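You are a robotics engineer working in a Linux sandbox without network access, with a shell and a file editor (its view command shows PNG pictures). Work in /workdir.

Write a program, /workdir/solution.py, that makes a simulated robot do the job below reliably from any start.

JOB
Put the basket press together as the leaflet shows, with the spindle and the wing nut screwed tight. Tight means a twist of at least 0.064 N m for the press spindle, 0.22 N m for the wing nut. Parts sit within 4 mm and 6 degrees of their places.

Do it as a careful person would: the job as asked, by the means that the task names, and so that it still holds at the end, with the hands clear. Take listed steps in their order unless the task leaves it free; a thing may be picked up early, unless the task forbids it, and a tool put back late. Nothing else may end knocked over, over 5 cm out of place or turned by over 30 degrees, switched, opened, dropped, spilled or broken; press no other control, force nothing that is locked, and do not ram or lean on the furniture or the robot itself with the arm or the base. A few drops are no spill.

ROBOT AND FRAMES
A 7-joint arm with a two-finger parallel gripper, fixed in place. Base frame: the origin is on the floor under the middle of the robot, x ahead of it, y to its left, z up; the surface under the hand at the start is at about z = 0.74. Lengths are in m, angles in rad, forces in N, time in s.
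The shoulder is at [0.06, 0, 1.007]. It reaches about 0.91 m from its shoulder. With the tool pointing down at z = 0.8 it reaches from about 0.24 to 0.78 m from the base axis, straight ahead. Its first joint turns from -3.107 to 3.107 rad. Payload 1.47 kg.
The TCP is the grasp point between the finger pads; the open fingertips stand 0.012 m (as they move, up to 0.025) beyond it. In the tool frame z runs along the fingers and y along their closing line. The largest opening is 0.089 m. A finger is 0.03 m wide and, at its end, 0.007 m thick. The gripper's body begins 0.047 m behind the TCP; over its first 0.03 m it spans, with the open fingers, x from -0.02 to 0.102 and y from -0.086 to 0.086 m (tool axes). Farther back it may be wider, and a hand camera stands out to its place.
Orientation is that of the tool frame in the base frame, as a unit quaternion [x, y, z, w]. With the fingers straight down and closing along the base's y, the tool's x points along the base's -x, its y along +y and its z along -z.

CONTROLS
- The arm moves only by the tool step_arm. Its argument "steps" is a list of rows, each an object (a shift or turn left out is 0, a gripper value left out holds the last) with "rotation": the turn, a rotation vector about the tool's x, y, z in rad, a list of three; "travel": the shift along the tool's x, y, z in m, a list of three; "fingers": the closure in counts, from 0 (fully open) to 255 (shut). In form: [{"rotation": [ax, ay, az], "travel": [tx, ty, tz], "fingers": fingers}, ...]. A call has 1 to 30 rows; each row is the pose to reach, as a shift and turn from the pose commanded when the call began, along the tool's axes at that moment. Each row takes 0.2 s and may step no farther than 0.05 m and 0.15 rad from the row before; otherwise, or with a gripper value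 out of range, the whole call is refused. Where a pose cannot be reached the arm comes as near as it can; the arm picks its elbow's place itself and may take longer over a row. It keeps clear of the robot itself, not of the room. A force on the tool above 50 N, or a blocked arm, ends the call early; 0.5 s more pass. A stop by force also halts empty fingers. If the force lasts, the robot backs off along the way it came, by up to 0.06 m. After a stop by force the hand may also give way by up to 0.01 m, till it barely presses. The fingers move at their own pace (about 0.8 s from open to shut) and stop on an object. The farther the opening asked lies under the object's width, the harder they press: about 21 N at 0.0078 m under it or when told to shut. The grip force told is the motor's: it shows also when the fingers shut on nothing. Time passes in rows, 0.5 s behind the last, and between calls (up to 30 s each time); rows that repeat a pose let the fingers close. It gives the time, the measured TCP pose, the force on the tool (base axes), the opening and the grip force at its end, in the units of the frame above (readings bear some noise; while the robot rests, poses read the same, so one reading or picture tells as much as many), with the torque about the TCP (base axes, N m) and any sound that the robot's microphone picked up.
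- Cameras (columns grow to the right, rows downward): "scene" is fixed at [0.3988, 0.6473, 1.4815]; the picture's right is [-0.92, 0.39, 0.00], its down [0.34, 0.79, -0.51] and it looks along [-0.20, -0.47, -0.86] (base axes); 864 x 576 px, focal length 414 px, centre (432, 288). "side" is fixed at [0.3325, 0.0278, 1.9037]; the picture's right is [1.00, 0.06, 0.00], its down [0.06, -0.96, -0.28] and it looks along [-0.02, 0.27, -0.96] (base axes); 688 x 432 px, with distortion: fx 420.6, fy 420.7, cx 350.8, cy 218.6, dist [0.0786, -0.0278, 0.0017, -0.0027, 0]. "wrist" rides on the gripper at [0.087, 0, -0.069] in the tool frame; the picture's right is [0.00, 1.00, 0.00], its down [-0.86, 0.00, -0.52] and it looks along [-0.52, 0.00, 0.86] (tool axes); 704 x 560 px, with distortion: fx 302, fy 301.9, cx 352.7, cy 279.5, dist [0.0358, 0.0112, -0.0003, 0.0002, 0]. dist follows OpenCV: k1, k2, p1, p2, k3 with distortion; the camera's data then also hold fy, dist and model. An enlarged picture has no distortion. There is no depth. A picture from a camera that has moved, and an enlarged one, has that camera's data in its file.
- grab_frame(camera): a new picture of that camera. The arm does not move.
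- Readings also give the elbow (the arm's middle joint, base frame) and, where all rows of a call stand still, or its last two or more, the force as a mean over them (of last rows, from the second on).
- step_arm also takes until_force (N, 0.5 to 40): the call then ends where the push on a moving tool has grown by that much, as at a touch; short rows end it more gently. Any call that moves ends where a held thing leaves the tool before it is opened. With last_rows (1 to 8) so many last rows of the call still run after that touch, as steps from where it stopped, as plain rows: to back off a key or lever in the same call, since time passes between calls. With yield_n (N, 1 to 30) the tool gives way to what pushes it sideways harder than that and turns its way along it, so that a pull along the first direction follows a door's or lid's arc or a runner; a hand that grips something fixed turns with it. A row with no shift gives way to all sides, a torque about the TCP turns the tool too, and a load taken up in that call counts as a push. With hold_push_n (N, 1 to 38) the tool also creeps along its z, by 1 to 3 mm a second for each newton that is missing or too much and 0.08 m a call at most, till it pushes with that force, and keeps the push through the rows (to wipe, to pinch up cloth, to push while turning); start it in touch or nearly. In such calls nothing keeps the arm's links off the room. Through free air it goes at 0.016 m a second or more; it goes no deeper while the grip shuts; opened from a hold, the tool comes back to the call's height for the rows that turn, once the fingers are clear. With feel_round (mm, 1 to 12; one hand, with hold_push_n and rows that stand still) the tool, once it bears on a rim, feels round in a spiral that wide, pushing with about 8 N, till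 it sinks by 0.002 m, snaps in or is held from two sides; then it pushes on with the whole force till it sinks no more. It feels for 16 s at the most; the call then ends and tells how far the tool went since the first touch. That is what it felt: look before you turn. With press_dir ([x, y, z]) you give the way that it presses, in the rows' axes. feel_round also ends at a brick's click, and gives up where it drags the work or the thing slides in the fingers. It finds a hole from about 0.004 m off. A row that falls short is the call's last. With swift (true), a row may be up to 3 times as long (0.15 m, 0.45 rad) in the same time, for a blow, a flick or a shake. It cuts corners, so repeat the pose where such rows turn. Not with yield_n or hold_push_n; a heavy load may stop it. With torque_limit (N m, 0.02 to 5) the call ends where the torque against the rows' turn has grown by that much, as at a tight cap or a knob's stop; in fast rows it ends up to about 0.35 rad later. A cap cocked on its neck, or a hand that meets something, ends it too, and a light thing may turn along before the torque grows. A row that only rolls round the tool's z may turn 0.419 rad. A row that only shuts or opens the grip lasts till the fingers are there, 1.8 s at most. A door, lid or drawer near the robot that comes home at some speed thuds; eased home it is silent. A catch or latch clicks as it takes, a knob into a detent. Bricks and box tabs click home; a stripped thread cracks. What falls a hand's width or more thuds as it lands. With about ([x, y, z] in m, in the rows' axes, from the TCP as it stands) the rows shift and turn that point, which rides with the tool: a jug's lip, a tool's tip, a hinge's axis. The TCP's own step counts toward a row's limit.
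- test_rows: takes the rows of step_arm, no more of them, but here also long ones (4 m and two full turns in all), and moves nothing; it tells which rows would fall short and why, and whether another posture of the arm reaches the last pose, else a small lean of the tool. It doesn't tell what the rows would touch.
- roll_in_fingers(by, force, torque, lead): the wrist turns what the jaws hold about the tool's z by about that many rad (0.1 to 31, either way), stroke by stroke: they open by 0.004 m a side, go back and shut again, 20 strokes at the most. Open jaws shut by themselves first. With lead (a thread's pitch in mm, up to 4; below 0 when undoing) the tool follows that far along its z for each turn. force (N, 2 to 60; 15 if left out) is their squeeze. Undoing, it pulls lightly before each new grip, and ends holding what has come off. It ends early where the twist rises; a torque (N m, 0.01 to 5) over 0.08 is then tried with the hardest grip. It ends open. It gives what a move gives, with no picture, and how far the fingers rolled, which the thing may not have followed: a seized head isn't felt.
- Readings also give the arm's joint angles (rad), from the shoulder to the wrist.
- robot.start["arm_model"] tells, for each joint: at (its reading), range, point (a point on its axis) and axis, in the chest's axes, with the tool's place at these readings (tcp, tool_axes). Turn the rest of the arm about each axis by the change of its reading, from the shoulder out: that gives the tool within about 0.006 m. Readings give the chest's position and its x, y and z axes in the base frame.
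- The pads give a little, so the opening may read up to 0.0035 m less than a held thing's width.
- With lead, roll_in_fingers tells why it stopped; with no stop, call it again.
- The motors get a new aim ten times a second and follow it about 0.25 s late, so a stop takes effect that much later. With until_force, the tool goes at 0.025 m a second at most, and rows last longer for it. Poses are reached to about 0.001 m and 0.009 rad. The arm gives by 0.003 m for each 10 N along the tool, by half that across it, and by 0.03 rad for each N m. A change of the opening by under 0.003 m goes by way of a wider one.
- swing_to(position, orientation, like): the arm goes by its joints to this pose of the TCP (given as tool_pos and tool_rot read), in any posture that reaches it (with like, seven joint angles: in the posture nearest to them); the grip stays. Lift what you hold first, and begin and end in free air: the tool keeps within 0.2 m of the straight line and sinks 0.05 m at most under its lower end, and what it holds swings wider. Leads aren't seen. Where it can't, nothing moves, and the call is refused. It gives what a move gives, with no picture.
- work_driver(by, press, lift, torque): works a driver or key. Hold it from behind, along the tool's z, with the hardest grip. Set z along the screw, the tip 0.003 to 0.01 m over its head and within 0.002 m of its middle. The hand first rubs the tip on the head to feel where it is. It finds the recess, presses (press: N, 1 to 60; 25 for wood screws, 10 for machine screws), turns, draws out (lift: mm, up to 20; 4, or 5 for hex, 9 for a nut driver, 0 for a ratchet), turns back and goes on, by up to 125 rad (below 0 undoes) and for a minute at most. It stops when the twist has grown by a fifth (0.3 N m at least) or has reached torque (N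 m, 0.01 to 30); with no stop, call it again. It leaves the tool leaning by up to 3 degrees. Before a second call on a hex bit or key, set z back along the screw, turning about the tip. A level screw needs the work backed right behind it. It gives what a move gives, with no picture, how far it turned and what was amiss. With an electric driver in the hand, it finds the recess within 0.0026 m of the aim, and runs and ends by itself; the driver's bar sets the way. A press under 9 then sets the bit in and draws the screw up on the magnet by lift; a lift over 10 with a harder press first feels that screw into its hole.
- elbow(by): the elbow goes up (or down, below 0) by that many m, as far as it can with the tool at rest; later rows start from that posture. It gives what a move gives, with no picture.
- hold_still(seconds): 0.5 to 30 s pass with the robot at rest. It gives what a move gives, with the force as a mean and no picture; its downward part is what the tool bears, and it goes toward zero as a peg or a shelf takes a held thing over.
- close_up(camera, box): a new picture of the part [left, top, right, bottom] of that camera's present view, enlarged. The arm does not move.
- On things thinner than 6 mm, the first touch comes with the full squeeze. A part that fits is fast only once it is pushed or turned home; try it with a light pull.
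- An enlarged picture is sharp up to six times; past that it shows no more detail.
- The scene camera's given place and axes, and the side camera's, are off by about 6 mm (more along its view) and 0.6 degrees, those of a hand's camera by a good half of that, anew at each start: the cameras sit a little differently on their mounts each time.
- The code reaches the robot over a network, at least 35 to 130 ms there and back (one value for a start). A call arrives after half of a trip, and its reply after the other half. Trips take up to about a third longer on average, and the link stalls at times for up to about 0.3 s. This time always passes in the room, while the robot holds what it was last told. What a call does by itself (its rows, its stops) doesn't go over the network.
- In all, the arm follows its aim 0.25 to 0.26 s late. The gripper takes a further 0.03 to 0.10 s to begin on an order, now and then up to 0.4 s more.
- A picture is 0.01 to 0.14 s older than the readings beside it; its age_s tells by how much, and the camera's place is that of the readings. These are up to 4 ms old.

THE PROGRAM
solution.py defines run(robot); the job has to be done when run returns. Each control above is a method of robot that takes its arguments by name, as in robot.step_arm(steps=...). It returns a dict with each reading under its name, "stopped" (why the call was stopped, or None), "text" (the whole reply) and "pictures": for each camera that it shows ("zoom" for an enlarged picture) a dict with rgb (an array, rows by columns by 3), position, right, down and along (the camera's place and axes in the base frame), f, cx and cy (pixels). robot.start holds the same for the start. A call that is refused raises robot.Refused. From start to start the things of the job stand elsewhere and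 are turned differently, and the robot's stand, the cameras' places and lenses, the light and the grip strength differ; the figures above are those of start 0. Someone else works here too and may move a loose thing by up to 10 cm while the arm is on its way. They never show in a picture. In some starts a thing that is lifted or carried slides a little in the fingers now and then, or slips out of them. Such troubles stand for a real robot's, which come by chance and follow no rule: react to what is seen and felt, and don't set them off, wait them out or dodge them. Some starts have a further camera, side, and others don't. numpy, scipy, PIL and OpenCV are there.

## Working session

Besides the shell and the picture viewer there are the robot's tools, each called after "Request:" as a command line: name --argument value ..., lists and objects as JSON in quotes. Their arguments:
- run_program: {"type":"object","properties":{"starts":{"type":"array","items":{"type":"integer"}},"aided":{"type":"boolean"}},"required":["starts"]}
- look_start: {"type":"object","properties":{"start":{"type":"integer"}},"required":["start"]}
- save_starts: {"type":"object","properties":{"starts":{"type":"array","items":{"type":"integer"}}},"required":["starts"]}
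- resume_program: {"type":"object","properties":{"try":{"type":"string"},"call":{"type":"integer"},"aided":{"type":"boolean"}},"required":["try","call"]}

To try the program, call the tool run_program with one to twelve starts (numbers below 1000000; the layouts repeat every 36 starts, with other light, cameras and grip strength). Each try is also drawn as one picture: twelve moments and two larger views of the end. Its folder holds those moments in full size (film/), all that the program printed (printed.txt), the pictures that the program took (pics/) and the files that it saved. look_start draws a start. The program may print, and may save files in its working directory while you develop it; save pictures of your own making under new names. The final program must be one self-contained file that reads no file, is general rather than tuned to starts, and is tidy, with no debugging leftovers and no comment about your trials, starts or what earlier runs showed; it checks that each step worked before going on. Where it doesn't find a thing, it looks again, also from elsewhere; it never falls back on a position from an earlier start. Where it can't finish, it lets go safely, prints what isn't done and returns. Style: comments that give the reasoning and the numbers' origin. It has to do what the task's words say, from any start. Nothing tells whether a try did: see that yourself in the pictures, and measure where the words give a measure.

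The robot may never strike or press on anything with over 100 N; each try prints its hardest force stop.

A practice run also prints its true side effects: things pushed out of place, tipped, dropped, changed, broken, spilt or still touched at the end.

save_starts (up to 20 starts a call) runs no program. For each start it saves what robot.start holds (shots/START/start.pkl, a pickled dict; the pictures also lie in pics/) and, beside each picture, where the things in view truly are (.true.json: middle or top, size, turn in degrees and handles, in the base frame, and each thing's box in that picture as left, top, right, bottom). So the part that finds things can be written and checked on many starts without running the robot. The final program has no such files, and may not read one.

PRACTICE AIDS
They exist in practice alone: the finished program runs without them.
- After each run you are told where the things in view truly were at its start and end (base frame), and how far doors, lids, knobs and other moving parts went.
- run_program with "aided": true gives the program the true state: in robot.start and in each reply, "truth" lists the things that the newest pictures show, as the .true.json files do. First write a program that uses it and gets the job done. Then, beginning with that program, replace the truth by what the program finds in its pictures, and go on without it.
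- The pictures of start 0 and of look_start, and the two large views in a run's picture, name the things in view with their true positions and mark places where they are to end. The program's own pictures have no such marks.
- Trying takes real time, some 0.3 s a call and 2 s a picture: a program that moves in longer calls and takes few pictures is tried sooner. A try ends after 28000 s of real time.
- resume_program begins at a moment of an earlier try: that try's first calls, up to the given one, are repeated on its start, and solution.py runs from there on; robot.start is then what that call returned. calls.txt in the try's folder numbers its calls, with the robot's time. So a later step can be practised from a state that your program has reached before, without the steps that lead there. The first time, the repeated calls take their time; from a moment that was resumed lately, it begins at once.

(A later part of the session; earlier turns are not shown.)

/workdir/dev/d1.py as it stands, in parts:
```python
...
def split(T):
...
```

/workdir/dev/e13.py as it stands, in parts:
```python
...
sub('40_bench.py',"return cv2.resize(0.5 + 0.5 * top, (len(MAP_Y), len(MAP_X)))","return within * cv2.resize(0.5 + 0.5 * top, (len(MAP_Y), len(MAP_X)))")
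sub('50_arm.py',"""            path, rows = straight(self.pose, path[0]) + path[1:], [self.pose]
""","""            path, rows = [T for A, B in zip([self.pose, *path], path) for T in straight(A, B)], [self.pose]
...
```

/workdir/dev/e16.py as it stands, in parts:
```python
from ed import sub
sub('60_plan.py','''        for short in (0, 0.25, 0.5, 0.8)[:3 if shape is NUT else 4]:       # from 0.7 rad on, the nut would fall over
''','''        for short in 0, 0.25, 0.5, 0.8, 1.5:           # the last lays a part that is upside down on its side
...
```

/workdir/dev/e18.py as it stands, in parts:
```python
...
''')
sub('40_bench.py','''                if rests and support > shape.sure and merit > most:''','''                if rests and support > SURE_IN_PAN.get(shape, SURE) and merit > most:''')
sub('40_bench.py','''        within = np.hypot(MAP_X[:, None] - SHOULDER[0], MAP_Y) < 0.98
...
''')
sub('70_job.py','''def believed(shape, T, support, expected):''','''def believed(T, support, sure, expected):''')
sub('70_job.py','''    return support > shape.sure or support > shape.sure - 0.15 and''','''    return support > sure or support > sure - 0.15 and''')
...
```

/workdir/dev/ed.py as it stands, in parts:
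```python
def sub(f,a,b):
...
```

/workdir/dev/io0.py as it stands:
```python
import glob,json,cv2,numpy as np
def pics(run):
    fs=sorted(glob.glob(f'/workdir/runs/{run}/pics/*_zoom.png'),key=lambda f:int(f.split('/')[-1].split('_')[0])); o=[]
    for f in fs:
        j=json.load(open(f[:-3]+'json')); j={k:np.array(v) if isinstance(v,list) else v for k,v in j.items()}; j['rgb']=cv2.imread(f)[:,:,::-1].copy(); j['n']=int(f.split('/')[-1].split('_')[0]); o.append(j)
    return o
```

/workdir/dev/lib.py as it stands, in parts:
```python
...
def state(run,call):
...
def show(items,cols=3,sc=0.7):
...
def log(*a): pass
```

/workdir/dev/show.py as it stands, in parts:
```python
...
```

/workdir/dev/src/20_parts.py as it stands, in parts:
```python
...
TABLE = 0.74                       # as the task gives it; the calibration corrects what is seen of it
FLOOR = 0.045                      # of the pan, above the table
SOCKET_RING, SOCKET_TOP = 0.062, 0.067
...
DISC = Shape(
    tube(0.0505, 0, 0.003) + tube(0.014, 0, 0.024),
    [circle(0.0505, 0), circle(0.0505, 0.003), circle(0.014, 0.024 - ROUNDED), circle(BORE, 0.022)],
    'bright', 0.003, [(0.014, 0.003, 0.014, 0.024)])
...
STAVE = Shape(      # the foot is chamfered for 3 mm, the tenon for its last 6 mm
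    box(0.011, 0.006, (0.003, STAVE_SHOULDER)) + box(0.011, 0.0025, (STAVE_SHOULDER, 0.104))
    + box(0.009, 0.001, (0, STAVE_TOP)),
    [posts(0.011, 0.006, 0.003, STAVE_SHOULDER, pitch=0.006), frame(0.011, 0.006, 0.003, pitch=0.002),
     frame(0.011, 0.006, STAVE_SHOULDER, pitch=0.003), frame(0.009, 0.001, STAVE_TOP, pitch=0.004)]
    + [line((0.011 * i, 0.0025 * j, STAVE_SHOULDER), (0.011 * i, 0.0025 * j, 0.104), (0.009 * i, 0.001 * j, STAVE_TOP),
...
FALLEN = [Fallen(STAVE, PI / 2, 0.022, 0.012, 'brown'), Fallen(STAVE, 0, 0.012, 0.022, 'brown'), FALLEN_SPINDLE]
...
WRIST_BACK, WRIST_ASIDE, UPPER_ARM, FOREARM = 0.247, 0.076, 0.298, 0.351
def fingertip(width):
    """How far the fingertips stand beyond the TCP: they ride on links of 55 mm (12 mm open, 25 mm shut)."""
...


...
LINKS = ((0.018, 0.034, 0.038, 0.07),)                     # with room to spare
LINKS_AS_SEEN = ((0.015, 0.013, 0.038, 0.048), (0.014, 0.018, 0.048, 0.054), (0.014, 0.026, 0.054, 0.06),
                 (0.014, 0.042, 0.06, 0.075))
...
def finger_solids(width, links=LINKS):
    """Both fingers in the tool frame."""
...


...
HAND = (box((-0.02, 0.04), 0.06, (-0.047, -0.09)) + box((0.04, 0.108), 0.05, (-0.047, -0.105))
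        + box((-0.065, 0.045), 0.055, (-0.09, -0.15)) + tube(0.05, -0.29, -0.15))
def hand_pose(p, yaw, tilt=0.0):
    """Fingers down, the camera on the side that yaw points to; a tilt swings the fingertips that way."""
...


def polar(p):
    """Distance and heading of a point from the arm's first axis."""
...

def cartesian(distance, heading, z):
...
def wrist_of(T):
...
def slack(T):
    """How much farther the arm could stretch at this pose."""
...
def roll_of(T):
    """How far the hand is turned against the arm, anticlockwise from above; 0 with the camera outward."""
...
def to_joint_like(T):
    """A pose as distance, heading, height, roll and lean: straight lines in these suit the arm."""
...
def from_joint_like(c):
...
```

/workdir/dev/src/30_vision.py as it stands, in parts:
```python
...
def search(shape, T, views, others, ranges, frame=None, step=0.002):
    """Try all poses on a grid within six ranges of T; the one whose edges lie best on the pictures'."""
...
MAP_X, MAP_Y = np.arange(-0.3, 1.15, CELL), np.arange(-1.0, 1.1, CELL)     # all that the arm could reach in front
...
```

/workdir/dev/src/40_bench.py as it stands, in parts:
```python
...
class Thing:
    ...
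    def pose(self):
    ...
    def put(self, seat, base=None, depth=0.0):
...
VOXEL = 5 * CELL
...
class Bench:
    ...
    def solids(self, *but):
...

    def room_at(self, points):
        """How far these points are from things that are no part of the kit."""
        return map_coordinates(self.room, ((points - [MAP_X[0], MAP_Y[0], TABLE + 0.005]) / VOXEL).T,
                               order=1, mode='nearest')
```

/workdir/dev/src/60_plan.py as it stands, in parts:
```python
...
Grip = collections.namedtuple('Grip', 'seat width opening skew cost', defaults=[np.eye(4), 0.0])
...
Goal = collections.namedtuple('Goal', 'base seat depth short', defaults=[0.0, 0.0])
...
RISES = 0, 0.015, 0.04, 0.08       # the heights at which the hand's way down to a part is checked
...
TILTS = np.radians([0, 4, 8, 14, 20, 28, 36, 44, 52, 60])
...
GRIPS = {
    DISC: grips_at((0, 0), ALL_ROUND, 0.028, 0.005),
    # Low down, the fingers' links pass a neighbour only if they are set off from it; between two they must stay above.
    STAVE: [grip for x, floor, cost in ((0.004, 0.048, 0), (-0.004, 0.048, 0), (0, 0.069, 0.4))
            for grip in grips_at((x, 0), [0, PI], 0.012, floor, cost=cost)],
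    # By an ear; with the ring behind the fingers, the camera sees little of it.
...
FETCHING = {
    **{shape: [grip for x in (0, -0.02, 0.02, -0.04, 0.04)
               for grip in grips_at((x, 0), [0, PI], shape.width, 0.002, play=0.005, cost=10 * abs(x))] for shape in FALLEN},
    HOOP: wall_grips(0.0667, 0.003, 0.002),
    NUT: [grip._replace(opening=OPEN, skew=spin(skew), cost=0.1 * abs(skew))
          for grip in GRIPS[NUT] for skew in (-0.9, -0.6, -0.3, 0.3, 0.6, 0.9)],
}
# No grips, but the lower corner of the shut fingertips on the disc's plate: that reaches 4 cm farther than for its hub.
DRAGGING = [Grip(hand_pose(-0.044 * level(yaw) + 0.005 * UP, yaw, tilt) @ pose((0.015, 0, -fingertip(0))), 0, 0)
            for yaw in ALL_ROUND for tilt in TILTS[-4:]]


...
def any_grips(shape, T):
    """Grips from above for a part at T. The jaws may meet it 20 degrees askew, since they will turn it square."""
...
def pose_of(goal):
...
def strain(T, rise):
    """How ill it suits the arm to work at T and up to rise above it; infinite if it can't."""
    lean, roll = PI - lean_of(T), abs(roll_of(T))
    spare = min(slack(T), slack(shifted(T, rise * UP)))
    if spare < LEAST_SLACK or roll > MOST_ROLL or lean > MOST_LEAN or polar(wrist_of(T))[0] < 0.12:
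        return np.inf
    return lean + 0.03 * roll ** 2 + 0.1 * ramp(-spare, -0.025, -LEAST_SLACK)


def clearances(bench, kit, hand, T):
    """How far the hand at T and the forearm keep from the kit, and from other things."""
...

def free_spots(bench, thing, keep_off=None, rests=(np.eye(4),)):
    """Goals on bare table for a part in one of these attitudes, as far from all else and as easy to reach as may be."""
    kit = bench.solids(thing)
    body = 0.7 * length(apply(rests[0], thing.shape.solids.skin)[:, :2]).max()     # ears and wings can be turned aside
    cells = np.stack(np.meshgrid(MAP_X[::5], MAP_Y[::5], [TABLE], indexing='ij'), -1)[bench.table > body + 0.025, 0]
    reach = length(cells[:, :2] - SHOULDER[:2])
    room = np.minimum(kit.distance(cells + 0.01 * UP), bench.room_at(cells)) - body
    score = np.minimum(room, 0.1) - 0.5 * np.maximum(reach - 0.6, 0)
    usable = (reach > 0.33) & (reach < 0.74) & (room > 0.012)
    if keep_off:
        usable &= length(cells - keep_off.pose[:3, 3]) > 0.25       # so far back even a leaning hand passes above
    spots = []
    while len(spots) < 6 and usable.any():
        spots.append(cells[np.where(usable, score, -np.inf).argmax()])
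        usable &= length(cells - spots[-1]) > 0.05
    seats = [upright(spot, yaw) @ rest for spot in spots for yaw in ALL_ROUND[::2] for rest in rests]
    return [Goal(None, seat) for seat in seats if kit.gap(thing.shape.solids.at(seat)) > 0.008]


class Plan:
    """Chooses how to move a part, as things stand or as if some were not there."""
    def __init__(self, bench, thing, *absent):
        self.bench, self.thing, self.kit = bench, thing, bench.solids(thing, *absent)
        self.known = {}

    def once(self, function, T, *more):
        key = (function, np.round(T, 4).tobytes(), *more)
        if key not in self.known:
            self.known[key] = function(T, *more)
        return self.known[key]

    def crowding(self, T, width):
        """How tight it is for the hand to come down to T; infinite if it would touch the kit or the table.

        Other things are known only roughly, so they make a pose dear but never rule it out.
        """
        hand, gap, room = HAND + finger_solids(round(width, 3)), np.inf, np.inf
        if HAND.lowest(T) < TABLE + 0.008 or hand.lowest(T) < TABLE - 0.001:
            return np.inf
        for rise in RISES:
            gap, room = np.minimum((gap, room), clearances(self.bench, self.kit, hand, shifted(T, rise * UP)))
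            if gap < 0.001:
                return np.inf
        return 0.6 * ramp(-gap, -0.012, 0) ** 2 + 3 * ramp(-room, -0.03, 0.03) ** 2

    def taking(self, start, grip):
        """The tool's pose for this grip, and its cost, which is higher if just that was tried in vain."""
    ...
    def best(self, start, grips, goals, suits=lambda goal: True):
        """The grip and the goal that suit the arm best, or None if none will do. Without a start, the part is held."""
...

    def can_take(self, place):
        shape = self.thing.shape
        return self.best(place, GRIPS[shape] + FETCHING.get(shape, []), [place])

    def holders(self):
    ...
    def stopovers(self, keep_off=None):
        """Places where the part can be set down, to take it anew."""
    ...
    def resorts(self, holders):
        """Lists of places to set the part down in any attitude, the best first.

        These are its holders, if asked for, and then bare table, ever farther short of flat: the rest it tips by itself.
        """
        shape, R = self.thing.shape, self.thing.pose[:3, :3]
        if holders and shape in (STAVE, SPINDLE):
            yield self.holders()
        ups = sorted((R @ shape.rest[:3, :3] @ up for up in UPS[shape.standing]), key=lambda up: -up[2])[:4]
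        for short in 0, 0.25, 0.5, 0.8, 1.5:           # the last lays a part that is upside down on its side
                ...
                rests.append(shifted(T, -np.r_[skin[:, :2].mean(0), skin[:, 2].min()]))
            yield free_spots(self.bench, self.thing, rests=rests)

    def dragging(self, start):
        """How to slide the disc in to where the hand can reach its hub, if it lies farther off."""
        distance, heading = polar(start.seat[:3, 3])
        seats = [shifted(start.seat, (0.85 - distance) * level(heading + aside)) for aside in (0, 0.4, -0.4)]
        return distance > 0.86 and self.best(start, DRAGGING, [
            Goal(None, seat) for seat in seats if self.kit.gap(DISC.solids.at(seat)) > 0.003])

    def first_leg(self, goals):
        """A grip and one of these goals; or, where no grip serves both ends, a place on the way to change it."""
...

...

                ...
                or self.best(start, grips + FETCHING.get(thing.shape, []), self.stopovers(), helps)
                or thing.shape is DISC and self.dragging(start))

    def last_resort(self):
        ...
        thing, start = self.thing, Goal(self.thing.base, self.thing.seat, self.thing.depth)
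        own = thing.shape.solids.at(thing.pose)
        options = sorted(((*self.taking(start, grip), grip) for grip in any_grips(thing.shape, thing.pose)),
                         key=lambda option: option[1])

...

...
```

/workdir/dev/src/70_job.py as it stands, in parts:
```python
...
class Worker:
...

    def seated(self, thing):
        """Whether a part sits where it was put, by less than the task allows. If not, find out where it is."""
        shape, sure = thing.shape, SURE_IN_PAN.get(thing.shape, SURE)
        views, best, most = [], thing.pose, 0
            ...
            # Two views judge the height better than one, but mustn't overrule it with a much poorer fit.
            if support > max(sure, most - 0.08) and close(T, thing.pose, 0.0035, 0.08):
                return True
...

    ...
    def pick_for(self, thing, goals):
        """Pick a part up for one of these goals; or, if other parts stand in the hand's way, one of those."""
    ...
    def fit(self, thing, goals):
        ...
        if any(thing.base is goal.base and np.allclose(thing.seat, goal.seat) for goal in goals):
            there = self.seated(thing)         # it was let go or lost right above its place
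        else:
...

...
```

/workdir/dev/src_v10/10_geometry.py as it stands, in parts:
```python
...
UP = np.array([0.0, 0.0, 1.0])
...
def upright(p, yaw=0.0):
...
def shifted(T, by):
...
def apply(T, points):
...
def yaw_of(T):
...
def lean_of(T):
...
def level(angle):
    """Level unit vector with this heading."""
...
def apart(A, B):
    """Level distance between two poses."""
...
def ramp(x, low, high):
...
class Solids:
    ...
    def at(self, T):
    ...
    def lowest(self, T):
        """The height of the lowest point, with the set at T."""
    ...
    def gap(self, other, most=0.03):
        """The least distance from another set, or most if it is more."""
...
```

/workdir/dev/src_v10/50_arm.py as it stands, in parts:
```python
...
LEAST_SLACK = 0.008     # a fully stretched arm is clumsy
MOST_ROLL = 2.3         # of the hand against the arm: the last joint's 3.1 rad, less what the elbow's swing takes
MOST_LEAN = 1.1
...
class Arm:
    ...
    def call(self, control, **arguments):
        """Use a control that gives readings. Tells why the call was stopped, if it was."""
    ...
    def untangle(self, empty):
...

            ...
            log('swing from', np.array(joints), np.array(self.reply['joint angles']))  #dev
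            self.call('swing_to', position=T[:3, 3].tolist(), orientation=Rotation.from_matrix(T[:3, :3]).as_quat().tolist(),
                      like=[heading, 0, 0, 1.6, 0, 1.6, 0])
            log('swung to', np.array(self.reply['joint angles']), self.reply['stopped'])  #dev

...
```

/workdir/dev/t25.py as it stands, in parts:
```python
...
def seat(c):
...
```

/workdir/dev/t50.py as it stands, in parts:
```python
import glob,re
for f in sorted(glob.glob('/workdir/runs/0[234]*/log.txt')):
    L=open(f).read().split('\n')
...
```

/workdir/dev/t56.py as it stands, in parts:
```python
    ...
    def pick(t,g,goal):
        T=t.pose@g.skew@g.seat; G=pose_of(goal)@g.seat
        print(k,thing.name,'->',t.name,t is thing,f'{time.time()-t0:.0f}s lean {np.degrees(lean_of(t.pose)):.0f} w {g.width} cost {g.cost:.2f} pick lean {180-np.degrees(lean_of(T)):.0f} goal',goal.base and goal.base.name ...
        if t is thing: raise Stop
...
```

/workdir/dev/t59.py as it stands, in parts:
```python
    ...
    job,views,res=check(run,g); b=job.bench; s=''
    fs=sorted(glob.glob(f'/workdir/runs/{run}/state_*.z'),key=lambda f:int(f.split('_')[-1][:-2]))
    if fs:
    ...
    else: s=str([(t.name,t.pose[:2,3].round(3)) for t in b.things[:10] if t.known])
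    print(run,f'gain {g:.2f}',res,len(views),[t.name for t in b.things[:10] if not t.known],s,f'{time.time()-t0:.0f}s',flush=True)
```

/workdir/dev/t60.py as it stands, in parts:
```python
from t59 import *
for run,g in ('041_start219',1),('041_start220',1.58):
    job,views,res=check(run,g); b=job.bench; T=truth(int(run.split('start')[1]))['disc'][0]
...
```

```bash
cd /workdir/dev; f(){ grep -v "ends\|cand\|anyhow\| way \|track\|gripped\|== mishap" ../runs/041_start$1/log.txt | tail -$2 | cut -c1-210; echo; }; f 217 62 | head -50; f 218 5; f 220 7; f 223 12; f 224 5; f 225 14
```

```text
[266 508] NOT SEATED
[273 523] found stave [ 0.499 -0.211  0.786] 2.96 0.11 lean 4.99
[273 523] == step stave 9 q [ 0.1  0.2 -0.6  1.8 -0.1  1.3  2. ]
[273 523] take stave [ 0.499 -0.211  0.786] pick [ 0.485 -0.463  0.86   0.276  0.087 -0.065 -0.   ] place [ 0.507 -0.484  0.859  0.649  0.    -0.07   0.   ] pan
[284 551] in hand stave 0.41 [ 1.9 -0.7 13.9] [ 0.2 -6.6 -0. ] 12.10
[284 551] MISHAP stave 9 the stave doesn't sit in the fingers as it was taken 12.10 [ 0.509 -0.234  1.006] [0.4, -0.2, -0.4]
[287 553] == step stave 9 q [-0.   0.  -0.5  1.8  0.1  1.2 -0.7]
[289 554] in hand stave 0.39 [ 0.337 -0.283 -1.445] [0.353 0.83  0.106] 12.10
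[289 554] MISHAP stave 9 the stave doesn't sit in the fingers as it was taken 12.10 [ 0.51  -0.235  1.005] [0.0, -0.2, -1.2]
[292 555] == step stave 9 q [-0.   0.  -0.5  1.8  0.1  1.2 -0.7]
[294 556] in hand stave 0.39 [-0.188 -0.537 -0.951] [0.091 1.156 0.086] 12.10
[294 556] MISHAP stave 9 the stave doesn't sit in the fingers as it was taken 12.10 [ 0.509 -0.234  1.006] [-0.1, 0.9, -0.4]
[297 558] == step stave 9 q [-0.   0.  -0.5  1.8  0.1  1.2 -0.7]
[299 562] in hand stave 0.48 [-1.5 -1.1 16.1] [-0.388 -1.477  0.04 ] 12.10
[299 562] MISHAP stave 9 the stave doesn't sit in the fingers as it was taken 12.10 [0.351 0.102 0.966] [0.1, -0.6, -0.5]
[302 564] == step stave 9 q [ 0.5 -0.6 -0.1  2.5 -0.   1.2 -1.1]
[304 564] in hand stave 0.53 [-2.86  -0.683  2.917] [ 0.1  4.9 -0.1] 12.10
[306 566] in hand stave 0.76 [ 1.034 -0.29  -2.009] [-0.483 -2.958  0.092] 12.10
[308 566] in hand stave 0.89 [ 0.883 -0.285 -0.843] [-0.301 -0.389 -0.044] 12.10
[313 577] lowered True -1.15 [0.405 0.07 ] [-0.2, 0.3, 0.2]
[316 580] measure stave 0.78 [-0.175  0.333 -0.379] [0.147 0.184 0.173]
[316 580] == step stave 9 q [ 0.5 -0.5 -0.1  2.7 -0.   0.9 -1.1]
[316 580] take stave [0.353 0.108 0.746] pick [ 0.311  0.34   0.819  1.138  0.     0.    -0.   ] place [ 0.508 -0.482  0.858  0.648  0.     0.    -0.   ] pan
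[327 596] in hand stave 0.42 [ 0.045 -0.051 -0.329] [ 0.41   0.07  -0.029] 12.00
[332 606] lowered True 0.10 [-0.035 -0.08 ] [-0.2, -0.8, 0.6]
[335 609] measure stave 0.71 [-0.108  0.293  0.378] [0.201 0.169 0.557]
[335 609] == step stave 10 q [-0.   0.1 -0.5  1.9  0.1  1.1 -0.7]
[335 609] take stave [0.417 0.102 0.746] pick [0.37  0.268 0.819 1.21  0.    0.    0.   ] place [ 0.503 -0.645  0.858 -0.758  0.     0.    -0.   ] pan
[347 628] DROP stave 11 [ 0.492 -0.08   0.809] from pan 0.22
[347 628] MISHAP stave 10 dropped on purpose 0.20 [ 0.49  -0.156  0.989] [0.3, 0.5, -0.4]
[357 643] found stave [ 0.513 -0.097  0.749] 1.79 0.11 lean 79.33
[357 643] == step stave 10 q [-0.1 -0.  -0.2  2.  -0.2  1.3  2.1]
[357 643] take stave [ 0.513 -0.097  0.749] pick [ 0.429 -0.298  0.777  0.762  0.279  0.136 -0.   ] place [ 0.587 -0.943  0.765 -0.156  0.    -0.054 -0.   ] None
[368 682] in hand stave 0.71 [ 1.4 -0.1  3.3] [-0.2 -3.9  0.4] 22.10
[370 683] in hand stave 0.69 [ 0.012 -0.027 -0.061] [-0.064  0.032  0.026] 22.10
[380 702] found stave [ 0.406 -0.473  0.74 ] -1.09 0.01 lean 0.00
[381 722] == step stave 10 q [-0.6  0.5 -0.5  1.4  0.   1.4  1.9]
[381 722] take stave [ 0.5   -0.052  0.74 ] pick [ 0.457 -0.149  0.767 -0.793  0.     0.     0.   ] place [ 0.445 -0.933  0.767 -0.115  0.     0.    -0.   ] None
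[390 739] in hand stave 0.89 [ 0.034 -0.367 -0.319] [-0.105 -0.354  0.053] 21.80
[398 751] found stave [ 0.314 -0.338  0.74 ] 2.10 0.01 lean 0.00
[398 751] == step stave 10 q [-0.4 -0.9 -0.1  2.4 -0.2  1.   0.2]
[398 751] take stave [ 0.314 -0.338  0.74 ] pick [ 0.444 -0.933  0.771 -0.111  0.     0.49  -0.   ] place [ 0.321 -0.103  0.823  0.013  0.    -1.081  0.   ] rack
[408 770] MISHAP stave 10 the arm fell short 22.00 [ 0.385 -0.046  0.898] [0.0, -0.3, -1.0]
[412 774] == step stave 10 q [-0.1 -0.8 -0.2  2.9 -3.   0.   2.8]
[413 777] swing from [-0.079 -0.775 -0.182  2.948 -2.976  0.042  2.829] [-0.604 -0.805  0.073  2.285 -2.576 -0.764  2.527]
[416 779] == step stave 10 q [-0.7 -0.8  0.1  2.2 -2.5 -0.9  2.5]
[417 779] swing from [-0.695 -0.778  0.105  2.185 -2.534 -0.859  2.508] [-0.709 -0.766  0.112  2.145 -2.536 -0.885  2.519]
[420 781] == step stave 10 q [-0.8 -0.7  0.1  2.  -2.5 -1.   2.5]
[421 782] swing from [-0.752 -0.723  0.129  2.025 -2.539 -0.958  2.548] [-0.766 -0.709  0.134  1.983 -2.541 -0.984  2.557]
[424 783] == step stave 10 q [-0.8 -0.7  0.2  1.9 -2.5 -1.1  2.6]
[323 588] NOT SEATED
[334 617] taper 0.20 -0.02
[334 617] found spindle [0.846 0.179 0.74 ] -1.28 0.02 lean 0.00
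[334 617] == step the spindle q [ 0.1  0.9  0.1  0.9 -0.1  0.9  0. ]
[334 617] LOST the spindle the spindle stands where the hand can't take it

[350 697] == step stave 11 q [0.8 0.6 0.  1.4 0.  1.9 0.1]
[350 697] take stave [0.31  0.321 0.746] pick [ 0.407  0.9    0.819  1.52   0.     0.    -0.   ] place [ 0.516  0.453  0.858 -1.113  0.     0.     0.   ] pan
[360 716] in hand stave 0.86 [-0.363 -0.172 -0.148] [ 0.02  -0.132 -0.046] 11.90
[365 726] lowered True -0.27 [ 0.444 -0.103] [-0.3, 0.3, 0.1]
[368 730] measure stave 0.67 [ 0.011 -0.017 -0.379] [-0.092 -0.058 -0.101]
[368 730] == step stave 12 q [ 0.6  0.2 -0.2  1.9  0.   1.1  1.1]
[368 730] LOST stave 12 the stave stands where the hand can't take it

[382 746] measure stave 0.08 [-0.1 -0.3  3.8] [ 6.  -4.7 -0.7]
[382 746] NOT SEATED
[389 761] found stave [0.544 0.167 0.795] -0.68 0.11 lean 66.18
[389 761] == step stave 9 q [ 0.7  0.2 -0.5  1.7 -0.1  1.3  2. ]
[389 761] take stave [0.596 0.141 0.785] pick [ 0.55   0.258  0.858  0.015  0.     0.    -0.   ] place [ 0.375  1.286  0.819  0.979  0.     0.    -0.   ] rack
[400 812] in hand stave 0.80 [-0.439  0.002  0.395] [-0.007  0.12   0.166] 11.70
[403 820] lowered True -0.57 [-0.463  0.238] [-0.2, -0.3, -0.2]
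[406 824] measure stave 0.73 [ 0.186  0.181 -0.592] [-0.006 -0.184  0.211]
[406 824] == step stave 9 q [ 1.1 -0.3  0.2  2.5  0.1  0.9 -1. ]
[406 824] take stave [0.544 0.167 0.795] pick [ 0.542  0.335  0.831  0.277  0.064 -0.628 -0.   ] place [ 0.6    0.673  0.767 -0.138 -0.    -0.172 -0.   ] None
[417 850] in hand stave 0.91 [-0.8 -0.  -3.9] [ 0.019  2.881 -0.118] 22.00
[417 850] LOST stave 9 the stave sits in the fingers so that it can't be set down

[430 842] measure washer 0.30 [-0.019 -0.545  2.181] [0.203 0.215 0.   ]
[430 842] NOT SEATED
[437 857] found washer [ 0.55  -0.024  0.826] -1.99 0.01 lean 0.96
[437 857] == step the washer q [ 0.2  0.1 -0.1  1.8 -0.2  1.3  2.1]
[437 857] LOST the washer the washer stands where the hand can't take it

[442 859] take block [0.495 0.096 0.74 ] pick [ 0.445  0.213  0.767 -2.046 -0.     0.14   0.   ] place [ 0.581  0.35   0.91   0.144 -0.     0.14   0.   ] pan
[453 884] in hand block 0.69 [ 0.167  0.025 -0.762] [-0.121 -0.499  0.017] 51.50
[458 892] lowered False -1.62 [-0.786 -0.256] [-0.3, 1.3, -0.6]
[461 895] measure block 0.76 [0.047 0.727 0.614] [-0.172  0.168 -0.01 ]
[461 895] == step the upper block q [ 0.3  0.5  0.   1.4 -0.   1.4 -0.1]
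[461 895] take block [ 0.906 -0.116  0.74 ] pick [ 0.846 -0.135  0.769 -0.127  0.    -0.768  0.   ] place [ 0.571  0.352  0.934 -0.12   0.    -0.768  0.   ] pan
[467 907] MISHAP the upper block the fingers missed the block 70.20 [ 0.9   -0.115  0.769] [0.5, 1.0, 0.8]
[470 909] == step the upper block q [-0.   1.2 -0.2  0.9  0.1  0.2  0.2]
[470 909] take block [ 0.907 -0.117  0.74 ] pick [ 0.847 -0.138  0.769  0.138 -0.    -0.768 -0.   ] place [ 0.571  0.352  0.934 -0.12   0.    -0.768 -0.   ] pan
[476 915] found block [ 0.994 -0.153  0.74 ] 0.00 0.02 lean 0.00
[476 915] MISHAP the upper block the block has moved 88.20 [ 0.712 -0.089  1.142] [0.2, -0.1, 0.4]
[479 916] == step the upper block q [-0.2  0.3  0.1  1.3 -0.   1.   0. ]
[486 930] found block [ 0.996 -0.153  0.74 ] 0.00 0.02 lean 0.00
[486 930] LOST the upper block the block stands where the hand can't take it
```

```bash
cd /workdir/dev; cat > t61.py <<'E'
from lib import *
import re
job,_=state('041_start220',368); b=job.bench
thing=[s for s in b.staves if s.base is None][0]
print(thing.pose[:3,3],yaw_of(thing.pose),FALLEN.index(thing.shape),polar(thing.pose[:3,3]),[(t.name,t.pose[:2,3].round(2)) for t in b.things[:10] if apart(t.pose,thing.pose)<.25])
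start=Goal(None,thing.seat)
for absent in ([],[b.follower],[b.follower,*b.staves]):
  plan=Plan(b,thing,*absent); res=[]
  for g in GRIPS[thing.shape]+FETCHING[thing.shape]:
    T,c=plan.taking(start,g)
    if c<np.inf:
        hand=HAND+finger_solids(round(g.opening,3))
        res.append((round(1000*min(plan.kit.gap(hand.at(shifted(T,r*UP))) for r in RISES)),round(1000*min(clearances(b,plan.kit,hand,shifted(T,r*UP))[0] for r in RISES)),round(c,2),plan.crowding(T,g.opening),to_joint_like(T).round(2)))
  print(len(res)); [print(*r) for r in sorted(res,key=lambda r:-r[1])[:4]]
print(len(plan.stopovers()))
# how near the shoulder the wrist came in good picks
v=[]
for f in glob.glob('/workdir/runs/0[234]*/log.txt'):
    for l in open(f):
        m=re.search(r'take (.*?) \[.*pick \[(.*?)\] place \[(.*?)\]',l)
        if m:
            for c in m[2],m[3]:
                c=np.array(c.split(),float)
                if len(c)!=7: continue
                T=from_joint_like(c); bh=T[:3,3]-WRIST_BACK*T[:3,2]; v.append((round(polar(bh)[0],3),m[1],f[14:26],c[[0,2,4,5]].round(2).tolist()))
v.sort(); [print(*x) for x in v[:8]]; print(v[len(v)//100][0])
E
python3 t61.py; grep -n "found stave\|DROP\|MISHAP" ../runs/041_start220/log.txt | cut -c1-150
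```

```text
[0.667 0.209 0.74 ] 1.0541477900828928 0 (np.float64(0.6417958229763038), np.float64(0.3314591861536344)) [('pan', array([0.57, 0.27])), ('follower', array([0.75, 0.14])), ('drain disc', array([0.57, 0.27])), ('block', array([0.63, 0.02]))]
74
-4 -4 1.33 inf [ 0.6   0.28  0.77  0.78 -0.   -0.91 -0.  ]
-4 -4 1.47 inf [ 0.6   0.27  0.77  0.78 -0.   -1.05 -0.  ]
-5 -5 1.19 inf [ 0.61  0.28  0.77  0.78 -0.   -0.77 -0.  ]
-8 -8 0.26 inf [ 0.64  0.33  0.77  0.72 -0.    0.24  0.  ]
74
-4 -4 1.33 inf [ 0.6   0.28  0.77  0.78 -0.   -0.91 -0.  ]
-4 -4 1.47 inf [ 0.6   0.27  0.77  0.78 -0.   -1.05 -0.  ]
-5 -5 1.19 inf [ 0.61  0.28  0.77  0.78 -0.   -0.77 -0.  ]
-8 -8 0.26 inf [ 0.64  0.33  0.77  0.72 -0.    0.24  0.  ]
74
-4 -4 1.33 inf [ 0.6   0.28  0.77  0.78 -0.   -0.91 -0.  ]
-4 -4 1.47 inf [ 0.6   0.27  0.77  0.78 -0.   -1.05 -0.  ]
-5 -5 1.19 inf [ 0.61  0.28  0.77  0.78 -0.   -0.77 -0.  ]
-8 -8 0.02 inf [0.64 0.33 0.77 0.72 0.   0.   0.  ]
72
0.103 stave 041_start217 [0.32, 0.82, 0.0, -1.08]
0.135 stave 026_start115 [0.35, 0.82, 0.0, -1.08]
0.135 stave 026_start115 [0.35, 0.82, 0.0, -1.08]
0.139 stave 023_start5/l [0.35, 0.82, 0.0, -1.08]
0.164 spindle 025_start8/l [0.35, 0.77, 0.0, -0.9]
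0.171 stave 024_start12/ [0.36, 0.81, 0.0, -1.08]
0.172 stave 022_start12/ [0.36, 0.81, 0.0, -1.08]
0.174 stave 039_start192 [0.36, 0.81, 0.0, -1.08]
0.281
30:[64 115] DROP stave 13 [0.393 0.351 0.9  ] from pan 0.19
31:[64 115] MISHAP stave 2 dropped on purpose 0.00 [0.456 0.349 0.995] [1.0, 0.0, -0.3]
42:[74 130] found stave [0.392 0.353 0.74 ] 1.07 0.11 lean 0.00
48:[85 166] DROP stave 10 [0.323 0.374 0.9  ] from pan 0.26
49:[85 166] MISHAP stave 2 dropped on purpose 0.10 [0.392 0.373 0.993] [0.9, 0.0, 0.1]
71:[95 180] found stave [0.323 0.372 0.74 ] 1.42 0.11 lean 0.00
77:[107 226] DROP stave 23 [0.56  0.346 0.902] from pan 0.07
78:[107 226] MISHAP stave 2 dropped on purpose 0.00 [0.6   0.322 1.025] [0.0, -1.7, -0.8]
114:[122 256] found stave [0.509 0.407 0.74 ] -0.40 0.01 lean 0.00
150:[190 402] DROP stave 15 [0.579 0.267 0.929] from pan 0.01
151:[190 402] MISHAP stave 5 dropped on purpose 0.00 [0.611 0.229 1.024] [-1.0, 0.3, -1.0]
187:[205 425] found stave [0.667 0.209 0.74 ] 1.05 0.01 lean 0.00
234:[289 584] MISHAP stave 9 stopped in row 14: the held thing left the tool 0.10 [0.407 0.374 0.965] [2.6, -2.6, 0.5]
248:[299 599] found stave [0.322 0.43  0.739] 1.44 0.11 lean 0.15
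```

```bash
cd /workdir/dev; cat > e19.py <<'E'
from ed import sub
sub('60_plan.py','''    if spare < LEAST_SLACK or roll > MOST_ROLL or lean > MOST_LEAN or polar(wrist_of(T))[0] < 0.12:
        return np.inf
    return lean + 0.03 * roll ** 2 + 0.1 * ramp(-spare, -0.025, -LEAST_SLACK)
''','''    folded = min(polar(point)[0] for point in (wrist_of(T), apply(T, -WRIST_BACK * UP)))
    if spare < LEAST_SLACK or roll > MOST_ROLL or lean > MOST_LEAN or folded < LEAST_REACH:
        return np.inf
    return (lean + 0.03 * roll ** 2 + 0.1 * ramp(-spare, -0.025, -LEAST_SLACK)
            + 0.5 * ramp(-folded, -0.18, -LEAST_REACH))
''')
sub('50_arm.py','''MOST_ROLL = 2.3 ''','''LEAST_REACH = 0.12      # of the wrist from the first axis: nearer, the elbow is at its stop
MOST_ROLL = 2.3 ''')
sub('50_arm.py','''            self.call('swing_to', position=T[:3, 3].tolist(), orientation=Rotation.from_matrix(T[:3, :3]).as_quat().tolist(),
                      like=[heading, 0, 0, 1.6, 0, 1.6, 0])
''','''            with contextlib.suppress(Mishap):          # if there is no way from here, there may be from the next place
                self.call('swing_to', position=T[:3, 3].tolist(), like=[heading, 0, 0, 1.6, 0, 1.6, 0],
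                          orientation=Rotation.from_matrix(T[:3, :3]).as_quat().tolist())
''')
sub('60_plan.py','''def free_spots(bench, thing, keep_off=None, rests=(np.eye(4),)):''','''def free_spots(bench, thing, keep_off=None, rests=(np.eye(4),), short=0.0):''')
sub('60_plan.py','''    return [Goal(None, seat) for seat in seats if kit.gap(''','''    return [Goal(None, seat, 0.0, short) for seat in seats if kit.gap(''')
sub('60_plan.py','''        These are its holders, if asked for, and then bare table, ever farther short of flat: the rest it tips by itself.
''','''        These are its holders, if asked for, and then bare table, ever farther short of flat: the rest it tips by itself.
        Fingertips that stand out beyond it leave it a few millimetres to fall.
''')
sub('60_plan.py','''rests=rests)''','''rests=rests, short=0.006 * bool(short))''')
sub('60_plan.py','''        self.known = {}
''','''        self.links, self.known = LINKS, {}
''')
sub('60_plan.py','''        key = (function, np.round(T, 4).tobytes(), *more)''','''        key = (function, np.round(T, 4).tobytes(), *more)''')
sub('60_plan.py','''HAND + finger_solids(round(width, 3)), np.inf, np.inf''','''HAND + finger_solids(round(width, 3), self.links), np.inf, np.inf''')
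sub('60_plan.py','''        own = thing.shape.solids.at(thing.pose)
''','''        own, self.links = thing.shape.solids.at(thing.pose), LINKS_AS_SEEN     # there is no room to spare now
''')
sub('70_job.py','''    def seated(self, thing):
        """Whether a part sits where it was put, by less than the task allows. If not, find out where it is."""
''','''    def seated(self, thing, doubt=0.1):
        """Whether a part sits where it was put, by less than the task allows. If not, find out where it is.

        One view alone has to give more than the usual support, by doubt.
        """
''')
sub('70_job.py','''            if support > max(sure, most - 0.08) and''','''            if support > max(sure + doubt * (not roll), most - 0.08) and''')
sub('70_job.py','''            there = self.seated(thing)         # it was let go''','''            there = self.seated(thing, doubt=1)        # it was let go''')
E
python3 e19.py; cat > t62.py <<'E'
from lib import *
class Stop(Exception): pass
def go(run,c,name):
    job,_=state(run,c); b=job.bench; thing=[s for s in b.things if s.name==name and s.base is None][0]
    def pick(t,g,goal):
        T=t.pose@g.skew@g.seat; G=pose_of(goal)@g.seat
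        print(run,thing.name,'->',t.name,t is thing,f'{time.time()-t0:.0f}s lean {np.degrees(lean_of(t.pose)):.0f} w {g.width} cost {g.cost:.2f} pick lean {180-np.degrees(lean_of(T)):.0f} goal',goal.base and goal.base.name,f'lean {180-np.degrees(lean_of(G)):.0f} part {np.degrees(lean_of(pose_of(goal))):.0f}',apply(g.seat,(fingertip(g.width)-.003)*UP).round(3),flush=True)
        if t is thing: raise Stop
        t.put(goal.seat,goal.base,goal.depth); job.fitted.discard(t)
    job.pick=pick
    try:
        for _ in range(10):
            t0=time.time(); job.pick_for(thing,[])
    except Stop: pass
    except GiveUp as e: print(run,thing.name,'NONE',f'{time.time()-t0:.0f}s',flush=True)
go(sys.argv[1],sys.argv[2],sys.argv[3])
E
python3 t62.py 041_start220 368 stave & python3 t62.py 041_start218 334 spindle; python3 t62.py 040_start206 167 stave; wait
```

```text
041_start218 spindle NONE 12s
041_start220 stave NONE 25s
040_start206 stave -> stave False 32s lean 0 w 0.012 cost 0.00 pick lean 0 goal rack lean 0 part 0 [-0.004  0.     0.051]
040_start206 stave -> stave True 9s lean 91 w 0.022 cost 0.41 pick lean 52 goal None lean 51 part 90 [-0.     0.008  0.08 ]
```

```bash
cd /workdir/dev; cat > t55.py <<'E'
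from lib import *
for run,c,name in [('041_start220',368,'stave'),('041_start218',334,'spindle')]:
    job,_=state(run,c); b=job.bench; thing=[s for s in b.things if s.name==name and s.base is None][0]
    plan=Plan(b,thing); start=Goal(None,thing.seat)
    own=thing.shape.solids.at(thing.pose)
    options = sorted(((*plan.taking(start, grip), grip) for grip in any_grips(thing.shape, thing.pose)),key=lambda option: option[1])
    print(thing.name,np.degrees(lean_of(thing.pose)),len(options), sum(o[1]<np.inf for o in options),[len(g) for g in plan.resorts(False)], max(slack(o[0]) for o in options))
    res=[]
    for T,cost,grip in options:
        if cost==np.inf: continue
        opened, shut = HAND + finger_solids(round(grip.opening, 3),LINKS_AS_SEEN), finger_solids(round(grip.width + 0.002, 3))
        a=[opened.lowest(T)-TABLE-0.0015, own.gap(shut.at(thing.pose @ grip.seat)), min(own.gap(opened.at(shifted(T, rise * UP))) for rise in RISES)-.001]
        if min(a)<-0.003: continue
        g=[plan.kit.gap(opened.at(shifted(T,r*UP)))-.001 for r in RISES]
        res.append((min(g+a),a+g,round(cost,2),grip.width,apply(grip.seat,(fingertip(grip.width)-.003)*UP).round(3),round(180-np.degrees(lean_of(T))),round(roll_of(T),1)))
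    res.sort(key=lambda r:-r[0])
    for r in res[:5]: print((1000*np.array(r[1])).round(1),*r[2:])
show([('041_start220',[201,203,205])])
E
python3 t55.py
```

```text
stave 2.091309789151873e-06 3300 1476 [288, 288, 288, 288, 288] 0.2212112084681775
[-1.7  1.   3.5 -3.9 -4.1 -3.   4.5] 0.58 0.022 [-0.035  0.     0.006] 14 0.8
[-0.9  1.   3.5 -4.4 -2.7 -1.1 20.8] 1.48 0.022 [-0.026 -0.     0.015] 60 0.8
[-2.4  1.   7.5 -4.7 -4.9 -4.2 -2.3] 0.42 0.022 [-0.047  0.     0.002] 4 0.8
[-0.6  1.   7.5 -5.2 -4.2 -3.  20.9] 1.4 0.022 [-0.026 -0.     0.015] 60 0.8
[-1.9  1.   3.5 -5.8 -4.1 -2.5  8.5] 0.92 0.022 [-0.023 -0.     0.009] 28 0.8
spindle 1.4787793334710982e-06 23100 1780 [288, 288, 288, 288, 288] 0.025118281812949395
```

View /workdir/dev/a.jpg

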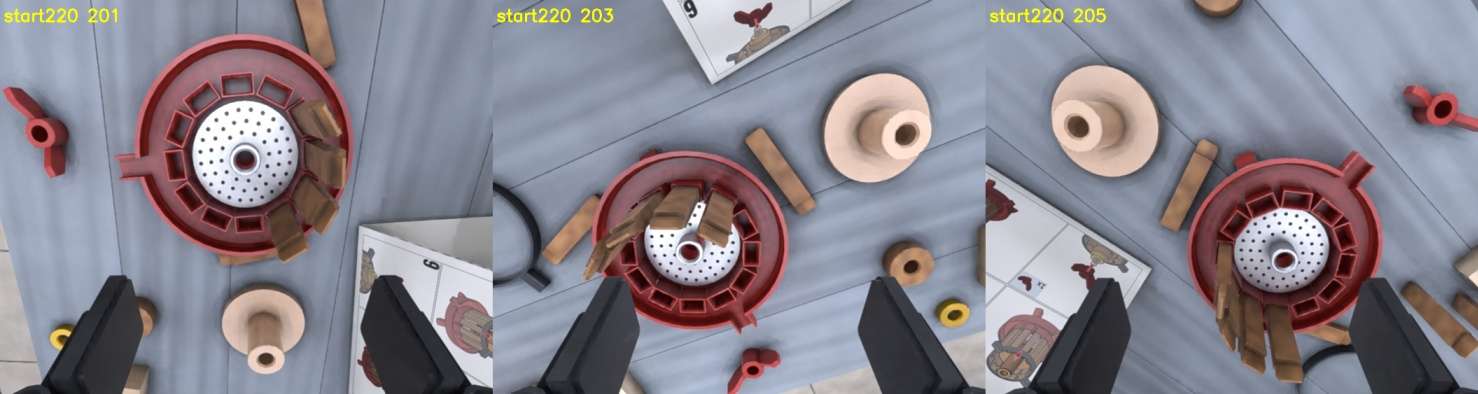

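```bash
cd /workdir/dev; cat > e20.py <<'E'
from ed import sub
sub('60_plan.py','''# No grips, but the lower corner of the shut fingertips on the disc's plate: that reaches 4 cm farther than for its hub.
DRAGGING = [Grip(hand_pose(-0.044 * level(yaw) + 0.005 * UP, yaw, tilt) @ pose((0.015, 0, -fingertip(0))), 0, 0)
            for yaw in ALL_ROUND for tilt in TILTS[-4:]]
''','''

def touches(point, yaw, tilts):
    """No grips, but the lower corner of the shut fingertips just above this point."""
    return [Grip(hand_pose(point + 0.002 * UP, yaw, tilt) @ pose((0.015, 0, -fingertip(0))), 0, 0) for tilt in tilts]


# For the disc's plate the hand reaches 4 cm farther than for its hub; a stave may lie too near a wall to be gripped.
DRAGGING = {
    DISC: [grip for yaw in ALL_ROUND for grip in touches(-0.044 * level(yaw) + 0.003 * UP, yaw, TILTS[-4:])],
    **{shape: [grip for x in (0, -0.035, 0.035) for yaw in ALL_ROUND[::2]
               for grip in touches(np.array([x, 0, shape.height]), yaw, TILTS[2::2])]
       for shape in FALLEN if shape.standing is STAVE},
}
''')
sub('60_plan.py','''        """How to slide the disc in to where the hand can reach its hub, if it lies farther off."""
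        distance, heading = polar(start.seat[:3, 3])
        seats = [shifted(start.seat, (0.85 - distance) * level(heading + aside)) for aside in (0, 0.4, -0.4)]
        return distance > 0.86 and self.best(start, DRAGGING, [
            Goal(None, seat) for seat in seats if self.kit.gap(DISC.solids.at(seat)) > 0.003])
''','''        """How to slide a flat part that can't be gripped where it lies to where it can, by the shortest way."""
        shape = self.thing.shape
        if shape not in DRAGGING or self.can_take(start):
            return None
        for way in 0.03, 0.05, 0.08:
            seats = [shifted(start.seat, way * level(angle)) for angle in ALL_ROUND]
            goals = [Goal(None, seat) for seat in seats if self.bench.table_at(seat[:3, 3]) > 0.02
                     and self.kit.gap(shape.solids.at(seat)) > 0.003]
            leg = self.best(start, DRAGGING[shape], goals, lambda goal: self.can_take(goal, spare=0.01))
            if leg:
                return leg
        return None
''')
sub('60_plan.py','''    def can_take(self, place):
        shape = self.thing.shape
        return self.best(place, GRIPS[shape] + FETCHING.get(shape, []), [place])
''','''    def can_take(self, place, spare=0.0):
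        """Whether the part could be gripped at this place, even if it were so much farther off."""
        shape = self.thing.shape
        place = place._replace(seat=shifted(place.seat, spare * level(polar(place.seat[:3, 3])[1])))
        return self.best(place, GRIPS[shape] + FETCHING.get(shape, []), [place])
''')
sub('60_plan.py','''                or thing.shape is DISC and self.dragging(start))''','''                or self.dragging(start))''')
sub('40_bench.py','''    def room_at(self, points):''','''    def table_at(self, point):
        """How far the table goes on round this point, with nothing on it but the kit."""
        return map_coordinates(self.table, (point[:2, None] - [[MAP_X[0]], [MAP_Y[0]]]) / VOXEL, order=1)[0]

    def room_at(self, points):''')
E
python3 e20.py; sed -i 's/goal.base and goal.base.name,f/goal.base and goal.base.name,(pose_of(goal)-t.pose)[:2,3].round(3),f/' t62.py; python3 t62.py 041_start220 368 stave & grep -l "dragged" ../runs/0[23]*/log.txt | tail -30 | while read f; do grep -H -B3 -A2 "dragged" $f | grep "take drain" | cut -c1-140; done; wait
```

```text
../runs/037_start181/log.txt-[39 63] take drain disc [ 0.542 -0.756  0.74 ] pick [ 0.847 -1.001  0.773 -0.047 -0.    -0.768 -0.   ] place [ 
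../runs/037_start181/log.txt-[51 84] take drain disc [ 0.536 -0.749  0.74 ] pick [ 0.842 -1.003  0.773 -0.045 -0.    -0.628 -0.   ] place [ 
../runs/038_start181/log.txt-[39 63] take drain disc [ 0.542 -0.756  0.74 ] pick [ 0.847 -1.001  0.773 -0.047 -0.    -0.768 -0.   ] place [ 
041_start220 stave -> stave True 2s lean 0 w 0 cost 0.00 pick lean 52 goal None [-0.015 -0.026] lean 52 part 0 [-0.029  0.003  0.028]
```

```bash
cd /workdir/dev; cat > t63.py <<'E'
from lib import *
for run,c in ('038_start181',39),('041_start220',None),('041_start225',None):
    if c is None: c=sorted(int(f.split('_')[-1][:-2]) for f in glob.glob(f'/workdir/runs/{run}/state_*.z'))[0]
    job,_=state(run,c); b=job.bench; d=b.disc; h=polar(d.pose[:3,3])[1]
    for r in 0.86,0.875,0.89,0.905,0.92,0.93:
        d.put(upright(cartesian(r,h,TABLE))); t0=time.time()
        leg=Plan(b,d).first_leg([Goal(b.pan, upright(FLOOR * UP, yaw), SOCKET_TOP-FLOOR) for yaw in ALL_ROUND])
        print(run,r,leg and (leg[0].width,leg[1].base and leg[1].base.name,np.round(polar(pose_of(leg[1])[:3,3]),3),round(apart(pose_of(leg[1]),d.pose),3),to_joint_like(d.pose@leg[0].seat).round(2)),f'{time.time()-t0:.0f}s')
E
python3 t63.py
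```

```text
038_start181 0.86 (0.028, 'pan', array([ 0.551, -0.571]), np.float64(0.427), array([ 0.85, -1.  ,  0.77, -0.04, -0.  , -0.77, -0.  ])) 0s
038_start181 0.875 (0.028, 'pan', array([ 0.551, -0.571]), np.float64(0.44), array([ 0.86, -1.  ,  0.77, -0.04, -0.  , -0.91, -0.  ])) 0s
038_start181 0.89 (0, None, array([ 0.868, -1.027]), np.float64(0.03), array([ 0.84, -1.  ,  0.77, -0.05, -0.  , -0.77, -0.  ])) 0s
038_start181 0.905 (0, None, array([ 0.861, -1.03 ]), np.float64(0.05), array([ 0.85, -1.  ,  0.77, -0.05, -0.  , -0.77, -0.  ])) 1s
038_start181 0.92 (0, None, array([ 0.844, -0.975]), np.float64(0.08), array([ 0.87, -1.  ,  0.77, -0.05, -0.  , -0.91, -0.  ])) 1s
038_start181 0.93 None 0s
041_start220 0.86 (0.028, 'pan', array([0.574, 0.494]), np.float64(0.458), array([ 0.85, -0.02,  0.77,  0.02, -0.  , -0.77, -0.  ])) 0s
041_start220 0.875 (0.028, 'pan', array([0.574, 0.494]), np.float64(0.47), array([ 0.86, -0.02,  0.77,  0.02,  0.  , -0.91,  0.  ])) 0s
041_start220 0.89 (0, None, array([0.869, 0.003]), np.float64(0.03), array([ 0.84, -0.02,  0.77,  0.02, -0.  , -0.77, -0.  ])) 0s
041_start220 0.905 (0, None, array([ 0.857, -0.007]), np.float64(0.05), array([ 0.85, -0.02,  0.77,  0.02, -0.  , -0.77, -0.  ])) 1s
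041_start220 0.92 (0, None, array([0.843, 0.002]), np.float64(0.08), array([ 0.87, -0.02,  0.77,  0.02,  0.  , -0.91,  0.  ])) 1s
041_start220 0.93 None 0s
041_start225 0.86 (0.028, 'pan', array([0.579, 0.35 ]), np.float64(0.357), array([ 0.85,  0.04,  0.77, -0.3 ,  0.  , -0.77,  0.  ])) 0s
041_start225 0.875 (0.028, None, array([0.626, 1.229]), np.float64(0.868), array([ 0.86,  0.04,  0.77, -0.3 , -0.  , -1.05, -0.  ])) 0s
041_start225 0.89 (0, None, array([0.861, 0.046]), np.float64(0.03), array([ 0.84,  0.05,  0.77, -0.32, -0.  , -0.77, -0.  ])) 0s
041_start225 0.905 (0, None, array([0.857, 0.053]), np.float64(0.05), array([ 0.85,  0.05,  0.77, -0.32,  0.  , -0.91,  0.  ])) 1s
041_start225 0.92 (0, None, array([0.844, 0.064]), np.float64(0.08), array([ 0.87,  0.06,  0.77, -0.32,  0.  , -1.05,  0.  ])) 1s
041_start225 0.93 None 0s
```

```bash
cd /workdir/dev; sed -i 's/self.can_take(goal, spare=0.01)/self.can_take(goal, spare=0.02)/' src/60_plan.py; rm -rf src_v10; cp -r src src_v10; cd ..; python3 dev/build.py dev
```

```text
2315 lines
```

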